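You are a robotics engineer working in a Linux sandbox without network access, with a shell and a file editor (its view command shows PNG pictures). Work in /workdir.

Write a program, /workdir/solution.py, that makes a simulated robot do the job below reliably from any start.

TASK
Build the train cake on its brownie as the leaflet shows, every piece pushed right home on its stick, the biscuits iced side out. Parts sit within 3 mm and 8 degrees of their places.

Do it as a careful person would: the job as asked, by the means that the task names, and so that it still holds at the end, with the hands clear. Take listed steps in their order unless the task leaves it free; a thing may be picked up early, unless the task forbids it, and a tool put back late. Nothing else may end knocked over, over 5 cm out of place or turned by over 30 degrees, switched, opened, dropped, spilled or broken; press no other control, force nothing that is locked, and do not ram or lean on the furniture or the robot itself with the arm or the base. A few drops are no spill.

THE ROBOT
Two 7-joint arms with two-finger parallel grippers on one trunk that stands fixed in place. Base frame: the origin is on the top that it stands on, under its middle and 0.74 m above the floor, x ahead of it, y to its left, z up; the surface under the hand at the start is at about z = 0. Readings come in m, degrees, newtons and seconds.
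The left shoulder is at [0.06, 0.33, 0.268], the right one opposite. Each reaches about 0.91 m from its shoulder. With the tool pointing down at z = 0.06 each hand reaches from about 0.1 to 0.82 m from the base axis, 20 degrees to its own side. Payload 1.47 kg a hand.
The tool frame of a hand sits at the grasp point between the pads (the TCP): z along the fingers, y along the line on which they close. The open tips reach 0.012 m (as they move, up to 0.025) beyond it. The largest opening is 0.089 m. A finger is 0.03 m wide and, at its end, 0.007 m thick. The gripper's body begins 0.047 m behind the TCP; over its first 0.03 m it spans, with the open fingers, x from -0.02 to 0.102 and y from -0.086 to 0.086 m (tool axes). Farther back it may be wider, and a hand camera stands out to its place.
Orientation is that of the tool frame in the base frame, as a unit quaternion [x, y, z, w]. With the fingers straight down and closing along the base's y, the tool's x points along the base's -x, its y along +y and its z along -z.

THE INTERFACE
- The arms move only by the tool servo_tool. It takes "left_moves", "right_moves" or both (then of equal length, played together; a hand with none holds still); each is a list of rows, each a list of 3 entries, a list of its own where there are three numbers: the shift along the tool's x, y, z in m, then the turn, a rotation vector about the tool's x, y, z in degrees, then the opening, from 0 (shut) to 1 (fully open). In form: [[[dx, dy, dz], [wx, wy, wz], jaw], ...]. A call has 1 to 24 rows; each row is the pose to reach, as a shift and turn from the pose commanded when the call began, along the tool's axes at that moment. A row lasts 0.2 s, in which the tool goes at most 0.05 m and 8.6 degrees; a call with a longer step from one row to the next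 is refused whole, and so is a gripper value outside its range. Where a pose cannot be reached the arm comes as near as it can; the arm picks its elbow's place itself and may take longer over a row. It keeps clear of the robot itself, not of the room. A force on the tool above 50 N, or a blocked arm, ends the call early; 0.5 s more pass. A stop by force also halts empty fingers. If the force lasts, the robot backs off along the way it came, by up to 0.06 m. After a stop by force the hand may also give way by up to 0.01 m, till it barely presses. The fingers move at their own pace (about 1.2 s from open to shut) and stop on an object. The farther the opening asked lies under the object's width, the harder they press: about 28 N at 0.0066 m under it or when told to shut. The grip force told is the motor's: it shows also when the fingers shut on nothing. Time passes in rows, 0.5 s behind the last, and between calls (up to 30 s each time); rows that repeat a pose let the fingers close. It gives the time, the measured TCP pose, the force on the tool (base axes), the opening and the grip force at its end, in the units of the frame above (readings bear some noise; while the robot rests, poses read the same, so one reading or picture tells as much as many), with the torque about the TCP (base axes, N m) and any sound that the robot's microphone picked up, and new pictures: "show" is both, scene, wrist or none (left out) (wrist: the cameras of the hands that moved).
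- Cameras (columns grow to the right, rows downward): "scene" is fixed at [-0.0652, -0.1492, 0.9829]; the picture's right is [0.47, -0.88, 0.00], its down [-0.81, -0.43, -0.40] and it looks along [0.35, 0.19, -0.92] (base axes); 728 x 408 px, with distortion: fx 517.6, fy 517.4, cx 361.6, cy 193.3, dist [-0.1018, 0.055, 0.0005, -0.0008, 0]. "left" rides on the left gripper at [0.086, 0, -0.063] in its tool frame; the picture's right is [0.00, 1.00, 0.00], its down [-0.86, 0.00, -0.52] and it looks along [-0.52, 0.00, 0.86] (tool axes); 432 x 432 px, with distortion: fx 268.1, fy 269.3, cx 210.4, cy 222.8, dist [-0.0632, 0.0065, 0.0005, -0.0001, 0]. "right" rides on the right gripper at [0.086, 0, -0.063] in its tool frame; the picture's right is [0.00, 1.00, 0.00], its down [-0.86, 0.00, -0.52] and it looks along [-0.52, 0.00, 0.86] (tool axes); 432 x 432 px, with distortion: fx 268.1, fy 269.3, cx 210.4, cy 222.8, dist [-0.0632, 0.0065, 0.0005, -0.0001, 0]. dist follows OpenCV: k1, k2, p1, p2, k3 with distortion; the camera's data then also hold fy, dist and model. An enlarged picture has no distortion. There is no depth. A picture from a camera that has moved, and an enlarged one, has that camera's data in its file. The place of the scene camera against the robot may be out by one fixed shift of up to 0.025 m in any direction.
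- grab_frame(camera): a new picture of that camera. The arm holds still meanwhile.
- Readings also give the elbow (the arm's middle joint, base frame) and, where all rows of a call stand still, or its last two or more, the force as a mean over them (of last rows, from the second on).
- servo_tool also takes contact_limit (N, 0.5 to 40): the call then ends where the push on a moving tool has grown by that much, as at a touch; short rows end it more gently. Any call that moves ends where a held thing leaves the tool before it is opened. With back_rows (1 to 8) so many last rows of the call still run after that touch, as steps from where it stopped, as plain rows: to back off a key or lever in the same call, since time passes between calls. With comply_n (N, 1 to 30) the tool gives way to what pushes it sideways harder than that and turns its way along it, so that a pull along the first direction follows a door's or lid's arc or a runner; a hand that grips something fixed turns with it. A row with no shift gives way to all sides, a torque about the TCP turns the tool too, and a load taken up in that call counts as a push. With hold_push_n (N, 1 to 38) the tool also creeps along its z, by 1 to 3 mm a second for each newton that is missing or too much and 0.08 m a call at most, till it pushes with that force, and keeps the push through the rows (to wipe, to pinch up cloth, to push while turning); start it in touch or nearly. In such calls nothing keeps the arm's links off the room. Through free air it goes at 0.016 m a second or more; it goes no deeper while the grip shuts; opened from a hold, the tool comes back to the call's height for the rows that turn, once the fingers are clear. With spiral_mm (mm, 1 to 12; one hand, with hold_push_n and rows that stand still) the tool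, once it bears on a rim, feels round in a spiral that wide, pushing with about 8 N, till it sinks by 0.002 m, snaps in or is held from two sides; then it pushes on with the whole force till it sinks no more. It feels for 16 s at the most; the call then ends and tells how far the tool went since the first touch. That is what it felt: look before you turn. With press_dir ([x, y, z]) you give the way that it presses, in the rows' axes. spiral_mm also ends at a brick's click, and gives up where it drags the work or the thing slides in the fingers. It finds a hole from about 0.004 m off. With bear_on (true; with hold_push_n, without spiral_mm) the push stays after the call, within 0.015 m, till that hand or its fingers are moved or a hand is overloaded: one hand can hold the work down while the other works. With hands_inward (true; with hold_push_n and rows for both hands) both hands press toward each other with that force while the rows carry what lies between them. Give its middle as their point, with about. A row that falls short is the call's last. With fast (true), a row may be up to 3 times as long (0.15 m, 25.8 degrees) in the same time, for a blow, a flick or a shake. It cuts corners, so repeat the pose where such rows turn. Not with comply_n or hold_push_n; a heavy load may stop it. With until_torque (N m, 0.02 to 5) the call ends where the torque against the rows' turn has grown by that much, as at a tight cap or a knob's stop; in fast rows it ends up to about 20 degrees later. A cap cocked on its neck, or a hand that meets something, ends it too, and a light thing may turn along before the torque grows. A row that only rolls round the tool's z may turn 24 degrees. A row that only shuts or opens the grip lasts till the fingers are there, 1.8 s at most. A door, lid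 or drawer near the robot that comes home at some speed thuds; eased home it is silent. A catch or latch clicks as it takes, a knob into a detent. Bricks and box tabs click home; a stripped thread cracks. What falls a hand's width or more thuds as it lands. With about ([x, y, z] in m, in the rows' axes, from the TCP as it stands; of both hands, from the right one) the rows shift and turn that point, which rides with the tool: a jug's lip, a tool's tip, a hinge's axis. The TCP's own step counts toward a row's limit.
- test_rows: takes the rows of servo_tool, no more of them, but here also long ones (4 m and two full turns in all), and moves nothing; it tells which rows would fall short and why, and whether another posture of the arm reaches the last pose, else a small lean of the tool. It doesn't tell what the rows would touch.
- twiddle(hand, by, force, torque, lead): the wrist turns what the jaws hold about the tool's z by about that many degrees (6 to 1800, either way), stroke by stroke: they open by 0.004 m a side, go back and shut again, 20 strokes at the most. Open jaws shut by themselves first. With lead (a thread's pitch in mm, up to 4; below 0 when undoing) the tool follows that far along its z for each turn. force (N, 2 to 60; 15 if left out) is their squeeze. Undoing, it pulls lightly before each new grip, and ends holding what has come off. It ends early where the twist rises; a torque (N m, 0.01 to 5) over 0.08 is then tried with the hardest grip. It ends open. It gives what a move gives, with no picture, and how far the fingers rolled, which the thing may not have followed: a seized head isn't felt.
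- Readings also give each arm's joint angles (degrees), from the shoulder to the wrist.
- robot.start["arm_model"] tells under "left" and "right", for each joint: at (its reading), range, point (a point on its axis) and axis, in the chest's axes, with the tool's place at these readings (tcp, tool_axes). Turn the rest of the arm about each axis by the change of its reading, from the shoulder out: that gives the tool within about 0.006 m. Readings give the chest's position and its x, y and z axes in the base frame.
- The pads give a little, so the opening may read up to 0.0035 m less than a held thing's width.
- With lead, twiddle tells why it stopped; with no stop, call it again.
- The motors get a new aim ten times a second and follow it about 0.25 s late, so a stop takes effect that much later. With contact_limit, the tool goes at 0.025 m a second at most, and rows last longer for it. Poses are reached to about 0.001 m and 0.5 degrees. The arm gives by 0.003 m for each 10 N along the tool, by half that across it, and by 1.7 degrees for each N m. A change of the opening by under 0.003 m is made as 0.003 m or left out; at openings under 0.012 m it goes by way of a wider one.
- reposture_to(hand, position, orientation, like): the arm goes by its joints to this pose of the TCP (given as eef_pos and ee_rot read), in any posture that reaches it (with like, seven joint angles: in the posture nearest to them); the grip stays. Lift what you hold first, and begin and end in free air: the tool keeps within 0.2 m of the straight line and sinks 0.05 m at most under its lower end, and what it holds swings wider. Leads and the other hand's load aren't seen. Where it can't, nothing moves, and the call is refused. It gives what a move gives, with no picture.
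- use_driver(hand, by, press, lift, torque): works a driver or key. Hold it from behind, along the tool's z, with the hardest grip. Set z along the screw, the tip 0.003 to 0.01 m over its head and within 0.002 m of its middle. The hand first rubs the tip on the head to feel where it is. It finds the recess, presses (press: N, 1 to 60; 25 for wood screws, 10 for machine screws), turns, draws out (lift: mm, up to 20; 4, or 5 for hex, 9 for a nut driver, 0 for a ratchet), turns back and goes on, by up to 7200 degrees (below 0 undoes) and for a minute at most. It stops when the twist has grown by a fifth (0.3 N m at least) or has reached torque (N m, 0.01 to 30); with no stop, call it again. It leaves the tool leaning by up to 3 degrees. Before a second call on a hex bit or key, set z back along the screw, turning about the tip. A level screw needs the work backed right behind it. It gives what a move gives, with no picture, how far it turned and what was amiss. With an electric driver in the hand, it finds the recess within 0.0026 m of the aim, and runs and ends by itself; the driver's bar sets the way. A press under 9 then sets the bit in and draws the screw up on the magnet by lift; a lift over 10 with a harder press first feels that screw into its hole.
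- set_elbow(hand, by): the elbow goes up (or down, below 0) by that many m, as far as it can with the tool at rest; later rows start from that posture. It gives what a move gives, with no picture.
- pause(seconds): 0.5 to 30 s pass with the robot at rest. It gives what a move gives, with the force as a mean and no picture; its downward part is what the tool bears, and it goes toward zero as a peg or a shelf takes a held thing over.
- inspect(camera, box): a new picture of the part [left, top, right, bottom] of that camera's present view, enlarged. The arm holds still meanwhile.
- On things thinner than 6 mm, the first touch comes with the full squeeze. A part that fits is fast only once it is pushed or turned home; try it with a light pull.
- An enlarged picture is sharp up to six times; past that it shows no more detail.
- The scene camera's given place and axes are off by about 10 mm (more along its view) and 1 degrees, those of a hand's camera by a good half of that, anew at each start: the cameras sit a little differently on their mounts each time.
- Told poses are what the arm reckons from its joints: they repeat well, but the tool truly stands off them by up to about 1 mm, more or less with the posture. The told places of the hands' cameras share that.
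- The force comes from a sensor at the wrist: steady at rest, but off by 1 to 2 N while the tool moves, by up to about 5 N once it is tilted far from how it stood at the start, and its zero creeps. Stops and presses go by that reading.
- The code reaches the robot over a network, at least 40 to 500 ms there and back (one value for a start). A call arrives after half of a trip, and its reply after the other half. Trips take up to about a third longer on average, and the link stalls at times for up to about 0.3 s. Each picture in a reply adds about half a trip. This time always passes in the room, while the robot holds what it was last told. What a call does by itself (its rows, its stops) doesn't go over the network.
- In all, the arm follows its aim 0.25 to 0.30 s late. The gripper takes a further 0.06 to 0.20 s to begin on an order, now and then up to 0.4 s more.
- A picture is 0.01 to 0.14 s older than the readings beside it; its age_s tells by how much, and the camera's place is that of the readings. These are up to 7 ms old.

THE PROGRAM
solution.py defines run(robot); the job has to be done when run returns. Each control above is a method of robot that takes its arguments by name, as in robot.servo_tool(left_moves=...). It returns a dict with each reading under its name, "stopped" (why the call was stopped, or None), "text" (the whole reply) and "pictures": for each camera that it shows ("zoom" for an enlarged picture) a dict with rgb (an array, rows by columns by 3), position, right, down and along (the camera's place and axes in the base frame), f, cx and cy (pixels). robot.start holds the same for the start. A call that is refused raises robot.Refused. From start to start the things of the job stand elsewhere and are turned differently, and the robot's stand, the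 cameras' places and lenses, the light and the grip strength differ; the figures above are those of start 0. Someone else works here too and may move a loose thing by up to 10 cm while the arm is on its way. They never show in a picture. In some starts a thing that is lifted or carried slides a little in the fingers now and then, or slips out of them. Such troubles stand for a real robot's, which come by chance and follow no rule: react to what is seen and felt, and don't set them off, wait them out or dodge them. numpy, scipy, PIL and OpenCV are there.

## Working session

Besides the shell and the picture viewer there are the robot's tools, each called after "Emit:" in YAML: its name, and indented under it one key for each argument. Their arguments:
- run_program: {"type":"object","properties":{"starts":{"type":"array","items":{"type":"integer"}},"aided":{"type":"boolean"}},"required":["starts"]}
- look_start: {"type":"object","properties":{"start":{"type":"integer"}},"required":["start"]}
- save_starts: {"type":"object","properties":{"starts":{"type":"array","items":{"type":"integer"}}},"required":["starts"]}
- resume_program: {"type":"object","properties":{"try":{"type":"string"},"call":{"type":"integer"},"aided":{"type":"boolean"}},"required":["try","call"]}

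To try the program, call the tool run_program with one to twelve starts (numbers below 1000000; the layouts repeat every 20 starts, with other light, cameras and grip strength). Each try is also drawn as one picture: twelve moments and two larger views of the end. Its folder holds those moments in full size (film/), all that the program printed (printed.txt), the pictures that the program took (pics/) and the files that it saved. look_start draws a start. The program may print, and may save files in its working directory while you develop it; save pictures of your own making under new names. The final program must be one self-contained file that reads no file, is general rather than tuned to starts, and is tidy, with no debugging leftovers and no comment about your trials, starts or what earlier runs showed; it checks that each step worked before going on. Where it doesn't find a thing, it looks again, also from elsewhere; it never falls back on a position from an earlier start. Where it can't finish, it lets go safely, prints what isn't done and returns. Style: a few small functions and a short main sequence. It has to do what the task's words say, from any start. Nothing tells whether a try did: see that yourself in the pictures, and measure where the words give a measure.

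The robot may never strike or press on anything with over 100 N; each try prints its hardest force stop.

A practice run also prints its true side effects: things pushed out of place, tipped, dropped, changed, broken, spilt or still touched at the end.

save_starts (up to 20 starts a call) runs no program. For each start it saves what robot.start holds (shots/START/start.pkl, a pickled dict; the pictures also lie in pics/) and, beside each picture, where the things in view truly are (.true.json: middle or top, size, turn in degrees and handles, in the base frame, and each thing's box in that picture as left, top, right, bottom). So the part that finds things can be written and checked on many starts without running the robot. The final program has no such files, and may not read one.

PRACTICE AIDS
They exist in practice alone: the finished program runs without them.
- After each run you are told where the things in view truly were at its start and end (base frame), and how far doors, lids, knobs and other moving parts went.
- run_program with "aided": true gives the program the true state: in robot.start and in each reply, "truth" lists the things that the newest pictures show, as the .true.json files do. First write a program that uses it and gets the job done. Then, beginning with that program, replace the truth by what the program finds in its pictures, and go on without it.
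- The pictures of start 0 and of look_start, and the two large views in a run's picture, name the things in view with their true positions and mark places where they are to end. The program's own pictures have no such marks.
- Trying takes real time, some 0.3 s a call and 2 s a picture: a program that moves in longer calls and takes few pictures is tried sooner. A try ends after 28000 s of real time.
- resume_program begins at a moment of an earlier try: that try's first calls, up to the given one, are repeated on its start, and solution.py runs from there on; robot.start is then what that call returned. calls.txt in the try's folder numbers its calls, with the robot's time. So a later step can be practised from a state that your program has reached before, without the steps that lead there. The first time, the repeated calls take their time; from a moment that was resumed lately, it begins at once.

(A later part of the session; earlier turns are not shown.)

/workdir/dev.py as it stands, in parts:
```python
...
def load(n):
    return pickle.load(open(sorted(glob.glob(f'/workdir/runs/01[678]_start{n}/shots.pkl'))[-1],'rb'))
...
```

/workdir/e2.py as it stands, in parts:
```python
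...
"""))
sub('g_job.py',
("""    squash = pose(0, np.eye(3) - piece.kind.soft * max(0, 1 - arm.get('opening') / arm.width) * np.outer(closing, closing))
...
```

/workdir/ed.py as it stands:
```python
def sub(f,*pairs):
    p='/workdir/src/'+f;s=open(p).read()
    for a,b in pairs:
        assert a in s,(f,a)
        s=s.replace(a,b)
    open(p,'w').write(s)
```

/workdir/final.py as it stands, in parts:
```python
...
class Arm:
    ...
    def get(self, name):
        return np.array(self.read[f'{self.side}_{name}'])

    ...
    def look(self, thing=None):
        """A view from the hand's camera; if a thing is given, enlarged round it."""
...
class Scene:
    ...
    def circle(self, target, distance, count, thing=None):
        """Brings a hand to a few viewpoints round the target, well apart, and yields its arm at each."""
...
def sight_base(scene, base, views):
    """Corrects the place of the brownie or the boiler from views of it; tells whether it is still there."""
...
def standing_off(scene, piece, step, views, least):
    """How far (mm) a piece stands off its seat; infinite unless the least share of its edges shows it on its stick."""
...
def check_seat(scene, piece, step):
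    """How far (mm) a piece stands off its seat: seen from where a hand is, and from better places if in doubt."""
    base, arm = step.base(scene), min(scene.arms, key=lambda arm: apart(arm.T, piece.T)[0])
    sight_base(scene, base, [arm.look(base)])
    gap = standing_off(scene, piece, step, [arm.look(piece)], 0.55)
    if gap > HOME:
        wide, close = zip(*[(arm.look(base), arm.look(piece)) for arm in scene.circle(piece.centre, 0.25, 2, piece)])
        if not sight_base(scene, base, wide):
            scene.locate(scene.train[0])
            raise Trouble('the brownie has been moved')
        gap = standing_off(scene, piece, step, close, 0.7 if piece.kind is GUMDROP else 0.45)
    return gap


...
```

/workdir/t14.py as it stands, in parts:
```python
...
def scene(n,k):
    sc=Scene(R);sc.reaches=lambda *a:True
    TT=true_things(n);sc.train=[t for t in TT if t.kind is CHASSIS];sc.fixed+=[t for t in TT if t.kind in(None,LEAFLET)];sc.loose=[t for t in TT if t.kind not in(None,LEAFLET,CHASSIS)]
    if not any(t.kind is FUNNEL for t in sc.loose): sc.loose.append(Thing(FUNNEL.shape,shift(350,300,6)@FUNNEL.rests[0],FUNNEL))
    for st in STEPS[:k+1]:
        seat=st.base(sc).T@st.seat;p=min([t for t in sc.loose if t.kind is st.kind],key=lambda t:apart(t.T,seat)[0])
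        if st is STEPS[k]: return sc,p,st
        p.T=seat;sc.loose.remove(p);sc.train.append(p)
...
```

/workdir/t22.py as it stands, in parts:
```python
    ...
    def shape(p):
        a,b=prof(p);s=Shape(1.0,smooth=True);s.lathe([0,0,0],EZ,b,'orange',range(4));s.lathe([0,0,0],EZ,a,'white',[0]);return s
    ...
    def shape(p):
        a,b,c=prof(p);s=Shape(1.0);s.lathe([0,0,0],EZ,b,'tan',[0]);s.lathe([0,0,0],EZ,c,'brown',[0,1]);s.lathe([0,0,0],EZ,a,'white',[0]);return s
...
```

```bash
cd /workdir && cat src/c_vision.py
```

```text
# ---------------------------------------------------------------- seeing

# Hue, its half width, and the ranges of saturation and value.
PAINTS = {'white': (0, 190, -1, 0.1, 0.28, 9), 'dark': (0, 190, -1, 9, -1, 0.33), 'hole': (0, 190, -1, 9, -1, 0.33),
          'brown': (355, 33, 0.045, 9, -1, 0.68), 'blue': (215, 14, 0.14, 9, 0.1, 9), 'red': (0, 11, 0.17, 9, 0.15, 9),
          'green': (128, 28, 0.14, 9, 0.08, 9), 'yellow': (54, 16, 0.12, 9, 0.2, 9), 'tan': (33, 7.5, 0.11, 9, 0.07, 9),
          'pink': (338, 22, 0.06, 0.38, 0.42, 9), 'orange': (23.5, 6.5, 0.16, 9, 0.35, 9),
          'wafer': (34, 6, 0.2, 9, 0.07, 9), 'glass': (205, 25, 0.04, 0.45, 0.25, 9), 'pale': (0, 190, -1, 0.4, -1, 9)}


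def hues(tones):
    return cv2.cvtColor(np.maximum((tones / 16) ** 2 - 6, 0.5) / 255, cv2.COLOR_RGB2HSV)


def has_paint(hsv, paint):
    """How well colours agree with a paint, from 0 to 1."""
    hue, width, s0, s1, v0, v1 = PAINTS[paint]
    h, s, v = np.moveaxis(hsv, -1, 0)
    margins = [(width - abs((h - hue + 180) % 360 - 180)) / (2 + width / 4),
               (s - s0) * 16, (s1 - s) * 12, (v - v0) * 10, (v1 - v) * 10]
    return np.prod([np.clip(margin + 0.5, 0, 1) for margin in margins], axis=0)


def white_balance(picture):
    """Channel gains that make the commonest colour, that of the table and the boards, grey."""
    rgb = cv2.blur(picture['rgb'][:280], (5, 5)).reshape(-1, 3).astype(float) + 1
    shares = (rgb / rgb.mean(1, keepdims=True))[(rgb.mean(1) > 70) & (rgb.max(1) < 245)]
    return 1 / np.median(shares, axis=0)


def camera_pose(picture):
    axes = np.array([picture['right'], picture['down'], picture['along']]).T
    return pose(picture['position'], Rotation.from_matrix(axes).as_matrix())


def sample(image, uv):
    rows = uv.reshape(len(uv), -1, 2).astype(np.float32)
    found = cv2.remap(image, rows, None, cv2.INTER_LINEAR, borderMode=cv2.BORDER_REPLICATE)
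    return found.reshape(uv.shape[:-1] + image.shape[2:])


class View:
    """A picture of a hand camera, freed of distortion and colour cast, with the hand that stands in it."""

    def __init__(self, picture, eye, balance, hand):
        rgb, self.f, self.middle = picture['rgb'], picture['f'], np.array([picture['cx'], picture['cy']]) - 0.5
        if 'dist' in picture:
            K = np.array([[self.f, 0, self.middle[0]], [0, self.f, self.middle[1]], [0, 0, 1]])
            told = K + np.diag([0, picture['fy'] - self.f, 0])
            rgb = cv2.undistort(rgb, told, np.array(picture['dist']), None, K)
        self.tone = cv2.GaussianBlur(np.sqrt(rgb * balance + 6, dtype=np.float32) * 16, (0, 0), 0.7)
        self.told, self.hand, self.masks = camera_pose(picture), hand, {}
        self.T = self.told @ eye

    @property
    def eye(self):
        return self.T[:3, 3]

    def project(self, points):
        seen = apply(inv(self.T), points)
        return self.middle + self.f * seen[..., :2] / np.maximum(seen[..., 2:], MM)

    def painted(self, paint, uv):
        """How well the picture agrees with a paint at these pixels, from 0 to 1."""
        if paint not in self.masks:
            self.masks[paint] = (255 * has_paint(hues(self.tone), paint)).astype(np.uint8)
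        return sample(self.masks[paint], uv) / 255

    def frames(self, uv):
        return ((uv > 4) & (uv < np.array(self.tone.shape[1::-1]) - 5)).all(-1)

    def shows(self, points, others):
        """Which points lie in the picture, hidden neither by the hand nor by the other things."""
        shown = self.frames(self.project(points))
        for thing in [*self.hand, *others]:
            rays, toward = points - self.eye, thing.centre - self.eye
            near = shown & (toward @ toward - (unit(rays) @ toward) ** 2 < thing.shape.radius ** 2)
            if near.any():
                shown[near] = thing.cast(self.eye, rays[near])[0] > 0.995
        return shown


def visible_edges(thing, view, others):
    """The thing's edge points that a view shows, their directions, and the paints on either side."""
    points, tangents = thing.shape.outline(apply(inv(thing.T), view.eye))
    points, tangents = apply(thing.T, points), tangents @ thing.T[:3, :3].T
    sideways = np.cross(unit(points - view.eye), tangents)
    keep = view.shows(points, others) & (np.linalg.norm(sideways, axis=1) > 0.3)
    points, tangents, sideways = points[keep], tangents[keep], unit(sideways[keep]) * 0.4 * MM
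    (near, left), (far, right) = [thing.cast(view.eye, unit(points + s - view.eye)) for s in (-sideways, sideways)]
    keep = np.maximum(near, far) > np.linalg.norm(points - view.eye, axis=1) - 1.2 * MM
    keep &= (left != right) | (not thing.shape.smooth)
    return points[keep], tangents[keep], left[keep], right[keep]


def match_edges(view, points, tangents, left, right, reach):
    """Looks across each edge point for the step between its paints. Gives directions, offsets (px) and weights."""
    uv = view.project(points)
    along = unit(view.project(points + 1e-4 * tangents) - uv)
    normal = along[:, ::-1] * [-1, 1]
    span = max(2, reach * view.f / np.median(np.linalg.norm(points - view.eye, axis=1)))
    steps = np.arange(-int(2 * span) - 6, int(2 * span) + 7) / 2
    lines = uv[:, None] + steps[:, None] * normal[:, None]
    tones = sum(sample(view.tone, lines + k * along[:, None]) for k in (-1.5, 0, 1.5)) / 3
    hsv, agree = hues(tones), np.zeros((len(uv), len(steps) - 8))
    for paint in {*left, *right} - {''}:
        i = (left == paint) | (right == paint)
        mask, on_left, on_right = has_paint(hsv[i], paint), (left[i] == paint)[:, None], (right[i] == paint)[:, None]
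        before, after = mask[:, :-8], mask[:, 8:]
        agree[i] += (1 * on_left - on_right) * (before - after)
        agree[i] += 0.3 * before * after * (on_left & on_right | (paint == 'pale'))
    agree = np.clip(agree, -0.12, 1) + 0.15
    slope = np.linalg.norm(tones[:, 4:-2] - tones[:, 2:-4], axis=2)
    a, b, c, steps = slope[:, :-2], slope[:, 1:-1], slope[:, 2:], steps[4:-4]
    merit = np.minimum(b, 25) * agree * ((b >= a) & (b > c)) * np.exp(-0.6 * (steps / span) ** 2)
    best = np.arange(len(uv)), merit.argmax(1)
    offset = steps[best[1]] + 0.25 * (a - c)[best] / np.minimum((a - 2 * b + c)[best], -1e-6)
    weight = np.clip((b[best] - 2) / 8, 0, 1) * (merit[best] > 0) * agree[best]
    return normal, np.where(weight > 0, offset, 0), weight


def edge_misses(thing, view, others, reach):
    """For each edge point: how it moves with the thing and with the camera, its miss (m), weight and agreement."""
    points, *edges = visible_edges(thing, view, others)
    if len(points) < 5:
        return np.zeros((0, 15))
    normal, offset, weight = match_edges(view, points, *edges, reach)
    seen = apply(inv(view.T), points)
    miss = offset * seen[:, 2] / view.f
    push = np.c_[normal, -(normal * seen[:, :2]).sum(1) / seen[:, 2]]
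    outward = push @ view.T[:3, :3].T
    agrees = (weight > 0.1) & ((abs(miss) < 0.6 * MM) | (abs(offset) < 0.7))
    levers = points - thing.T[:3, 3]
    return np.c_[outward, np.cross(levers, outward), -push, -np.cross(seen, push), miss, weight, agrees]


def fit(thing, views, others, doubt, reaches, axes=np.eye(3), calibrate=False):
    """Moves a thing till its edges lie on those in the views. Gives it and the share of edges that agree.

    doubt holds how far it may be off, in mm along and degrees about the axes; reaches, how far (mm) each round
    looks. With calibrate, the camera's place on its hand is fitted too, and the views are moved with it.
    """
    both, prior, T = np.kron(np.eye(2), axes), np.diag([1e3 if calibrate else 1e16] * 12), thing.T
    prior[:6, :6] = both @ np.diag((doubt * np.repeat([MM, np.pi / 180], 3)) ** -2.0) @ both.T
    for reach in np.array(reaches) * MM:
        table = np.vstack([np.zeros((0, 15))] + [edge_misses(thing.at(T), view, others, reach) for view in views])
        J, (miss, weight, agrees), x = table[:, :12], table[:, 12:].T, np.zeros(12)
        pull = prior @ np.r_[(thing.T - T)[:3, 3], rotvec(thing.T[:3, :3] @ inv(T[:3, :3])), np.zeros(6)]
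        for width in np.array([1.5, 0.8, 0.5, 0.4, 0.4]) * reach:
            trust = weight / (1 + ((miss - J @ x) / width) ** 2) ** 2 / max(0.5 * MM, reach / 3) ** 2
            x = np.linalg.solve(prior + J.T @ (J * trust[:, None]), pull + J.T @ (trust * miss))
        T = pose(T[:3, 3] + x[:3], Rotation.from_rotvec(x[3:6]).as_matrix() @ T[:3, :3])
        for view in views * calibrate:
            view.T = view.T @ pose(x[6:9], Rotation.from_rotvec(x[9:]).as_matrix())
    return thing.at(T), agrees.sum() / max(len(agrees), min(len(thing.points) / 4, 100))


def fan(view, thing, n):
    """A square of n by n rays from the camera that covers a thing."""
    grid, (u, v) = np.linspace(-1.15, 1.15, n) * thing.shape.radius, across(unit(thing.centre - view.eye))
    return (thing.centre - view.eye + grid[:, None, None] * u + grid[:, None] * v).reshape(-1, 3)


def right_way_round(thing, views, others):
    """How much better the colours suit a thing than the same thing flipped, where the two differ; from -1 to 1."""
    rival, votes = thing.at(thing.T @ thing.kind.flips[-1]), [0] * 8
    for view in views:
        rays = fan(view, thing, 120)
        (depth, paints), (_, rivals) = thing.cast(view.eye, rays), rival.cast(view.eye, rays)
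        differ = np.flatnonzero((paints != rivals) & (paints != '') & (rivals != ''))
        points = view.eye + rays[differ] * depth[differ, None]
        shown = view.shows(points, others)
        for pair in set(zip(paints[differ][shown], rivals[differ][shown])):
            uv = view.project(points[shown & (paints[differ] == pair[0]) & (rivals[differ] == pair[1])])
            votes.extend(view.painted(pair[0], uv) - view.painted(pair[1], uv))
    return np.mean(votes)


def roll_by_holes(T, view):
    """The boiler's pose, rolled till its top holes lie on the dark spots in a view, and how dark these are."""
    t = 2 * np.pi * spaced(12, 1)
    circle = np.cos(t) * EX + np.sin(t) * EY
    rings = MM * np.array([[[x, 0, 25.8] + r * circle for x in (27, -27)] for r in (1.8, 4.8)])
    rolls = np.linspace(-25, 25, 101)
    tones = [sample(view.tone, view.project(apply(T @ turn(EX, roll), rings)))[..., 1] for roll in rolls]
    contrasts = np.array([np.mean(1 - hole.mean(1) / np.median(rim, 1)) for hole, rim in tones])
    roll = np.average(rolls, weights=np.maximum(contrasts - contrasts.max() + 0.2, 0))
    return T @ turn(EX, roll), contrasts.max()


def likeness(thing, views, others, shifts=np.zeros((1, 3))):
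    """How well the views' colours agree with the thing, from -1 to 1, for each shift of it."""
    n = 26 if len(shifts) > 1 else 64
    sums = np.zeros((4, len(shifts)))
    for view in views:
        rays = fan(view, thing, n)
        depth, paints = thing.cast(view.eye, rays)
        on = paints != ''
        near = cv2.dilate(on.reshape(n, n).astype(np.uint8), np.ones((n // 7 | 1,) * 2)).ravel() > 0
        points = view.eye + rays * np.where(on, depth, 1)[:, None]
        shown = near & view.shows(points, others)
        moved = view.project(thing.centre + shifts) - view.project(thing.centre)
        for paint in set(paints[shown]) - {'hole', 'pale'}:
            uv = view.project(points[shown & (paints == paint)]) + moved[:, None]
            weight = view.frames(uv) * (np.mean(paints[on] == paint) ** -0.35 if paint else 1) / n ** 2
            row = 0 if paint else 2
            sums[row] += (weight * view.painted(paint or thing.kind.paint, uv)).sum(1)
            sums[row + 1] += weight.sum(1)
    return sums[0] / (sums[1] + 0.06) - 0.7 * sums[2] / (sums[3] + 0.01)


def refine(guess, views, others):
    """Fits a resting thing from a rough guess, both ways round. Gives the better and its merit, from 0 to 1."""
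    reaches = np.clip(0.45 * min(guess.shape.high - guess.shape.low) / MM, 4, 12) * np.array([1, 1, 0.7, 0.5, 0.3])
    reaches = np.r_[reaches, 1.2, 0.7]
    finds = [fit(guess.at(guess.T @ flip), views, others, (8, 8, 3, 4, 4, 15), reaches) for flip in guess.kind.flips]
    finds = [(thing, np.sqrt(quality * max(0, likeness(thing, views, others)[0]))) for thing, quality in finds]
    finds.sort(key=lambda find: -find[1])
    if len(views) < 5 and finds[0][1] > .3: note('      flips', *[f[1] for f in finds], right_way_round(finds[0][0], views, others))
    close = len(finds) > 1 and finds[1][1] > 0.8 * finds[0][1]
    return finds[1 if close and right_way_round(finds[0][0], views, others) < 0 else 0]


def seeds(kind, rest, views, others, middle, span):
    """The places, within span of the middle, where the views agree best on the paint that the kind shows from above."""
    centre, paint = apply(rest, kind.heart), kind.icing if kind.icing and rest[2, 2] > 0.99 else kind.paint
    step = kind.shape.radius / 6
    x, y = np.meshgrid(*[np.arange(m - s, m + s, step) for m, s in zip(middle, span)])
    points = np.c_[x.ravel(), y.ravel(), np.full(x.size, centre[2])]
    painted, seen = np.zeros((2, x.size))
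    for view in views:
        uv = view.project(points.reshape(x.shape + (3,)))
        shown = view.shows(points, [])
        painted, seen = painted + shown * view.painted(paint, uv).ravel(), seen + shown
    share = painted / (seen + 0.7)
    for thing in others:
        share[share > 0.1] *= thing.distance(points[share > 0.1]) > 3 * MM
    share = cv2.GaussianBlur(share.reshape(x.shape), (0, 0), 2.2)
    peaks = np.flatnonzero((share == cv2.dilate(share, np.ones((7, 7)))) & (share > 0.08))
    return points[peaks[np.argsort(-share.flat[peaks])[:12]]]


def facing(views, point, count):
    """The views that show a point best."""
    framing = [view for view in views if view.shows(point[None], [])[0]]
    return sorted(framing, key=lambda view: np.linalg.norm(view.eye - point))[:count]


def likeliest(guess, views, yaws, step):
    """A guess at each yaw, shifted to where it suits the views' colours best, with its likeness; the best first."""
    shifts, tries = np.array(list(itertools.product(range(-4, 5), range(-4, 5), [0]))) * step, []
    for yaw in yaws:
        turned = guess.at(pose(guess.heart) @ turn(EZ, yaw) @ pose(-guess.heart) @ guess.T)
        likes = likeness(turned, views, [], shifts)
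        tries.append((turned.at(pose(shifts[likes.argmax()]) @ turned.T), likes.max()))
    return sorted(tries, key=lambda guess: -guess[1])


def sharpest(guesses, views, others):
    """Of several rough guesses at one thing, the one whose edges suit the views best."""
    guesses = [likeliest(guess, views, [0], guess.shape.radius / 25)[0][0] for guess in guesses]
    return max(guesses, key=lambda guess: fit(guess, views, others, (8, 8, 3, 4, 4, 15), (5, 4, 2.5, 1.2))[1])


def search(kind, views, others, middle=(0.38, 0), span=(0.28, 0.58), enough=0.53):
    """Looks for a kind of thing in its ways of resting, till a find has enough merit. Gives the best and its merit.

    A later, less usual way of resting has to suit the views clearly better than an earlier one.
    """
    best = None, 0
    for rest in kind.rests:
        rival = 1.12 * best[1]
        guesses, yaws = [], range(0, 360, 360 if kind.round and abs(rest[2, 2]) > 0.99 else 20)
        for seed in seeds(kind, rest, views, others, middle, span):
            guess, near = Thing(kind.shape, pose(seed - apply(rest, kind.heart)) @ rest, kind), facing(views, seed, 5)
            guess, *turned = [guess for guess, _ in likeliest(guess, near, yaws, kind.shape.radius / 7)[:7]]
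            guess, like = likeliest(guess, near, (-10, -5, 0, 5, 10), kind.shape.radius / 25)[0]
            if like > 0.2 and not guess.overlaps(others):
                guesses.append((like, [guess] + turned, near))
        for _, turned, near in sorted(guesses, key=lambda guess: -guess[0])[:4]:
            guess = sharpest(turned, near, others)
            thing, merit = refine(guess, facing(views, guess.centre, 8), others)
            merit *= np.interp(abs(thing.heart - guess.heart)[2] / MM, (6, 14), (1, 0.7))
            if merit > max(best[1], rival) and not thing.overlaps(others):
                best = thing, merit
        if best[1] > enough:
            break
    return best


def search_brownie(views, others):
    """Looks for the brownie by the outline of its blue track. Gives the best find and its merit."""
    corner, step, finds = np.array([0.05, -0.5, 0.012]), 2 * MM, [(None, 0)]
    points = corner + step * np.stack(np.meshgrid(range(300), range(500), [0]), -1)[:, :, 0]
    for view in views:
        uv = view.project(points)
        blue = (view.painted('blue', uv) * view.frames(uv) > 0.5).astype(np.uint8)
        blue = cv2.morphologyEx(blue, cv2.MORPH_CLOSE, np.ones((9, 9)))
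        for contour in cv2.findContours(blue, cv2.RETR_EXTERNAL, cv2.CHAIN_APPROX_SIMPLE)[0]:
            middle, sides, angle = cv2.minAreaRect(contour)
            if abs(np.sort(sides) * step - (0.149, 0.238)).max() < 0.045:
                T = pose(np.r_[corner[:2] + np.array(middle) * step, 0]) @ turn(EZ, angle + 90 * np.argmax(sides))
                finds.append(refine(Thing(CHASSIS.shape, T, CHASSIS), views, others))
    return max(finds, key=lambda find: find[1])


def find_board(wheel, views, others):
    """The board in whose holder a large wheel stands."""
    x, y, _ = -wheel.T[:3, 2]
    T = pose(wheel.T[:3, 3] * [1, 1, 0]) @ turn(EZ, np.degrees(np.arctan2(y, x))) @ shift(80, 0, 0)
    views = facing(views, T[:3, 3], 8)
    finds = [fit(Thing(board_shape(side), T), views, others, (5, 5, 1, 0.3, 0.3, 4), (8, 6, 4, 3, 2, 1))
             for side in (1, -1)]
    board, quality = max(finds, key=lambda find: find[1])
    return board.at(upright(board.T)), quality
```

```bash
cd /workdir && PYTHONPATH=. python - <<'E'
from ed import sub
sub('g_job.py',
("""        wide, close = zip(*[(arm.look(base), arm.look(piece)) for arm in scene.circle(piece.centre, 0.25, 2, piece)])
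        if not sight_base(scene, base, wide):
""","""        pairs = [(arm.look(base), arm.look(piece)) for arm in scene.circle(piece.centre, 0.25, 2, piece)]
        if not sight_base(scene, base, [wide for wide, _ in pairs]):
"""),
("standing_off(scene, piece, step, close, 0.7","standing_off(scene, piece, step, [close for _, close in pairs], 0.7"))
E
python strip.py; grep -n "note\|dump\|debug\|trial\|TODO" final.py; python -m pyflakes final.py 2>&1 | head; ls *.png *.jpg 2>/dev/null | head -40; sed -n '/^def refine/,/^def seeds/p' final.py
```

```text
1777 lines; 0 over 130; 0 over 120
longest functions [(20, 'feel_along'), (21, 'locate'), (23, 'mount'), (24, 'match_edges'), (24, 'search'), (25, 'sight_load'), (26, 'cast'), (26, 'line_up'), (27, 'choose'), (29, 'survey')]
1496:    """After trouble: lays down what a hand still holds, and notes where a lost piece will have fallen."""
python3.13: No module named pyflakes
m.png
def refine(guess, views, others):
    """Fits a resting thing from a rough guess, both ways round. Gives the better and its merit, from 0 to 1."""
    reaches = np.clip(0.45 * min(guess.shape.high - guess.shape.low) / MM, 4, 12) * np.array([1, 1, 0.7, 0.5, 0.3])
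    reaches = np.r_[reaches, 1.2, 0.7]
    finds = [fit(guess.at(guess.T @ flip), views, others, (8, 8, 3, 4, 4, 15), reaches) for flip in guess.kind.flips]
    finds = [(thing, np.sqrt(quality * max(0, likeness(thing, views, others)[0]))) for thing, quality in finds]
    finds.sort(key=lambda find: -find[1])
    close = len(finds) > 1 and finds[1][1] > 0.8 * finds[0][1]
    return finds[1 if close and right_way_round(finds[0][0], views, others) < 0 else 0]


def seeds(kind, rest, views, others, middle, span):
```

View /workdir/runs/064_start156/film.png

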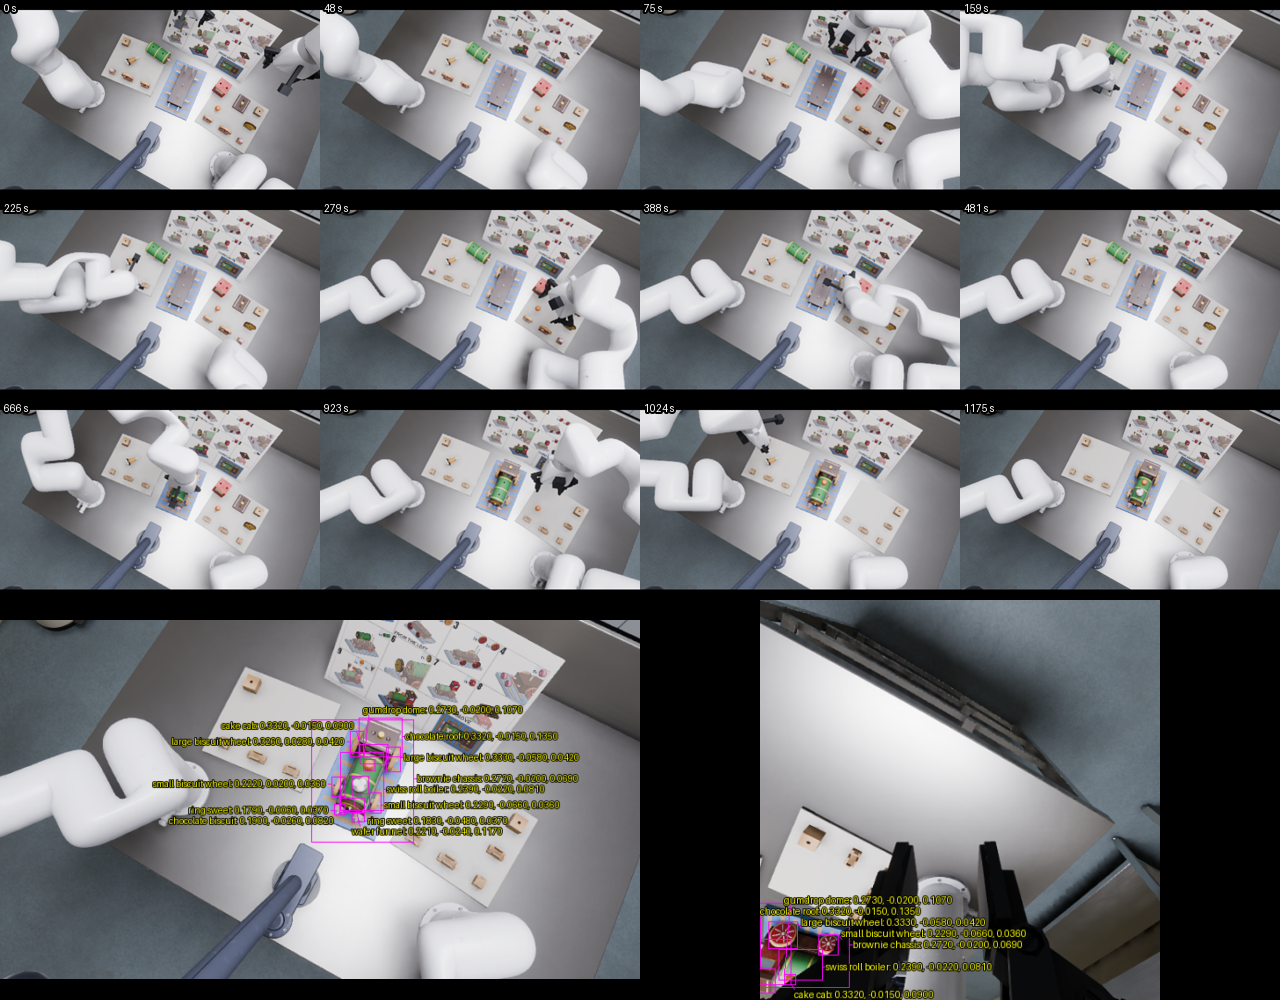

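```bash
cd /workdir && python - <<'E'
import cv2,glob,json,numpy as np
from scipy.spatial.transform import Rotation as R
# rectify the leaflet from all wide hand pictures of one run
c=np.array([0.532,-0.041,0.133]);yaw=np.radians(-4)
up=np.array([np.cos(np.radians(60))*np.cos(yaw),np.cos(np.radians(60))*np.sin(yaw),np.sin(np.radians(60))]);rt=np.array([np.sin(yaw),-np.cos(yaw),0])
u,v=np.meshgrid(np.linspace(-.22,.22,1320),np.linspace(.16,-.16,960))
P=c+u[...,None]*rt+v[...,None]*up
res=[]
for f in sorted(glob.glob('runs/064_start156/pics/*.png')):
    if 'zoom' in f: continue
    try: j=json.load(open(f[:-4]+'.json'))
    except Exception: continue
    j=j.get('camera',j) if isinstance(j.get('camera'),dict) else j
    if 'position' not in j: continue
    d=P-np.array(j['position']);z=d@np.array(j['along']);x=d@np.array(j['right'])/z;y=d@np.array(j['down'])/z
    ff=j.get('f',j.get('fx'));r2=x*x+y*y;k=1-0.0632*r2+0.0065*r2*r2
    U,V=j['cx']+ff*x*k,j['cy']+ff*y*k
    im=cv2.imread(f);ok=(z>0)&(U>0)&(U<im.shape[1])&(V>0)&(V<im.shape[0]*0.75)
    res.append((ok.mean(),f,U,V))
    res=sorted(res,key=lambda r:-r[0])[:1]
s,f,U,V=res[0];print(s,f)
cv2.imwrite('m.png',cv2.remap(cv2.imread(f),U.astype('f'),V.astype('f'),cv2.INTER_CUBIC))
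E
ls runs | head -5; ls runs/001*/pics | head -30
```

```text
0.8399368686868687 runs/064_start156/pics/000_scene.png
002_start0
003_start0
004_start0
005_start0
006_start0ls: cannot access 'runs/001*/pics': No such file or directory
```

View /workdir/m.png

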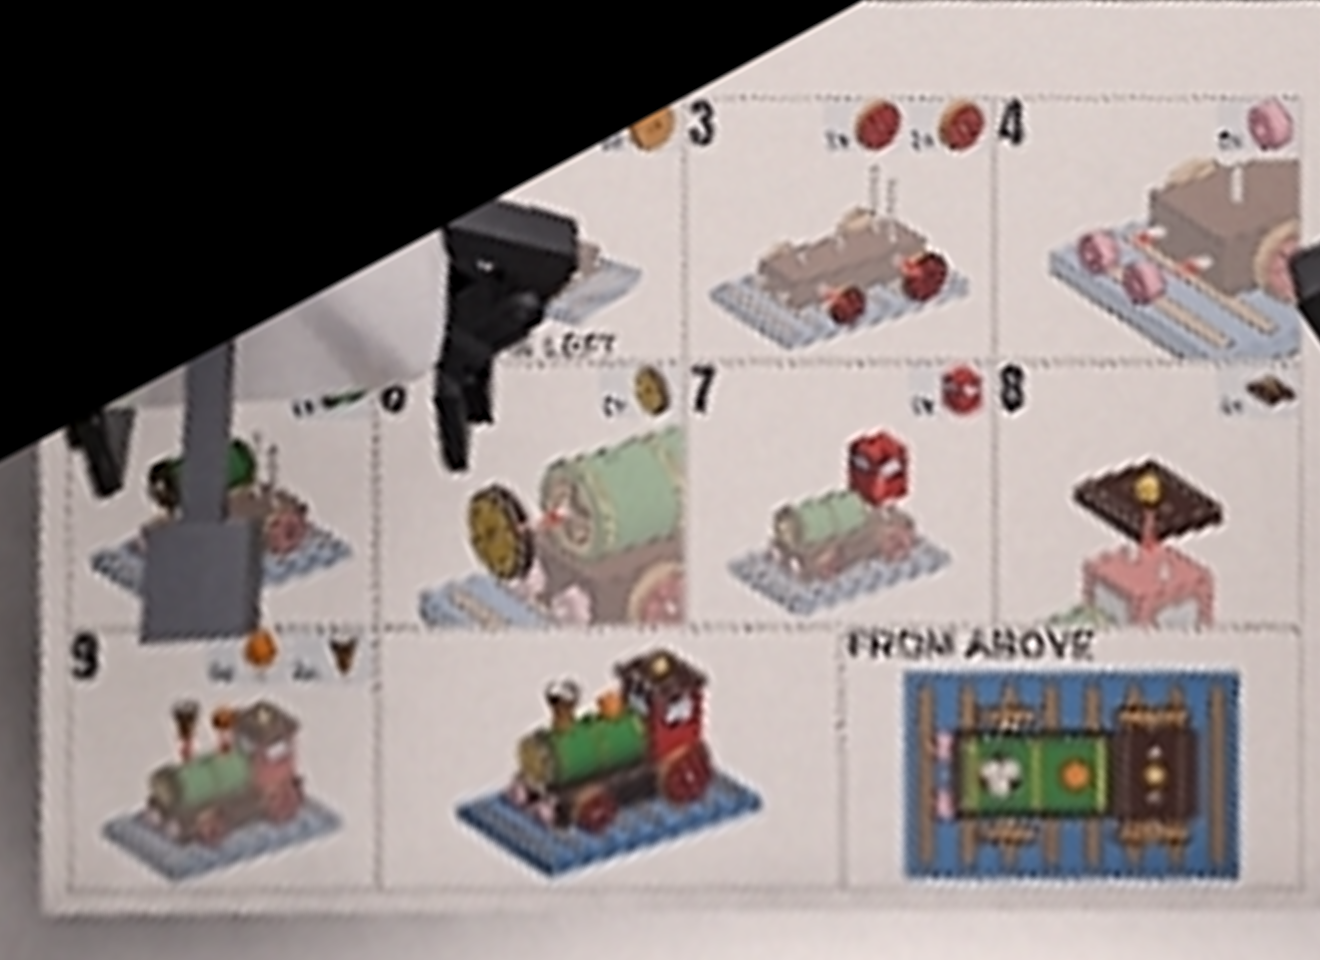

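```bash
cd /workdir && cp final.py solution.py && rm -rf v/src_065 && cp -r src v/src_065 && cp final.py v/final_065.py && md5sum solution.py
```

```text
5a038036ead126a78833710668cc877e  solution.py
```

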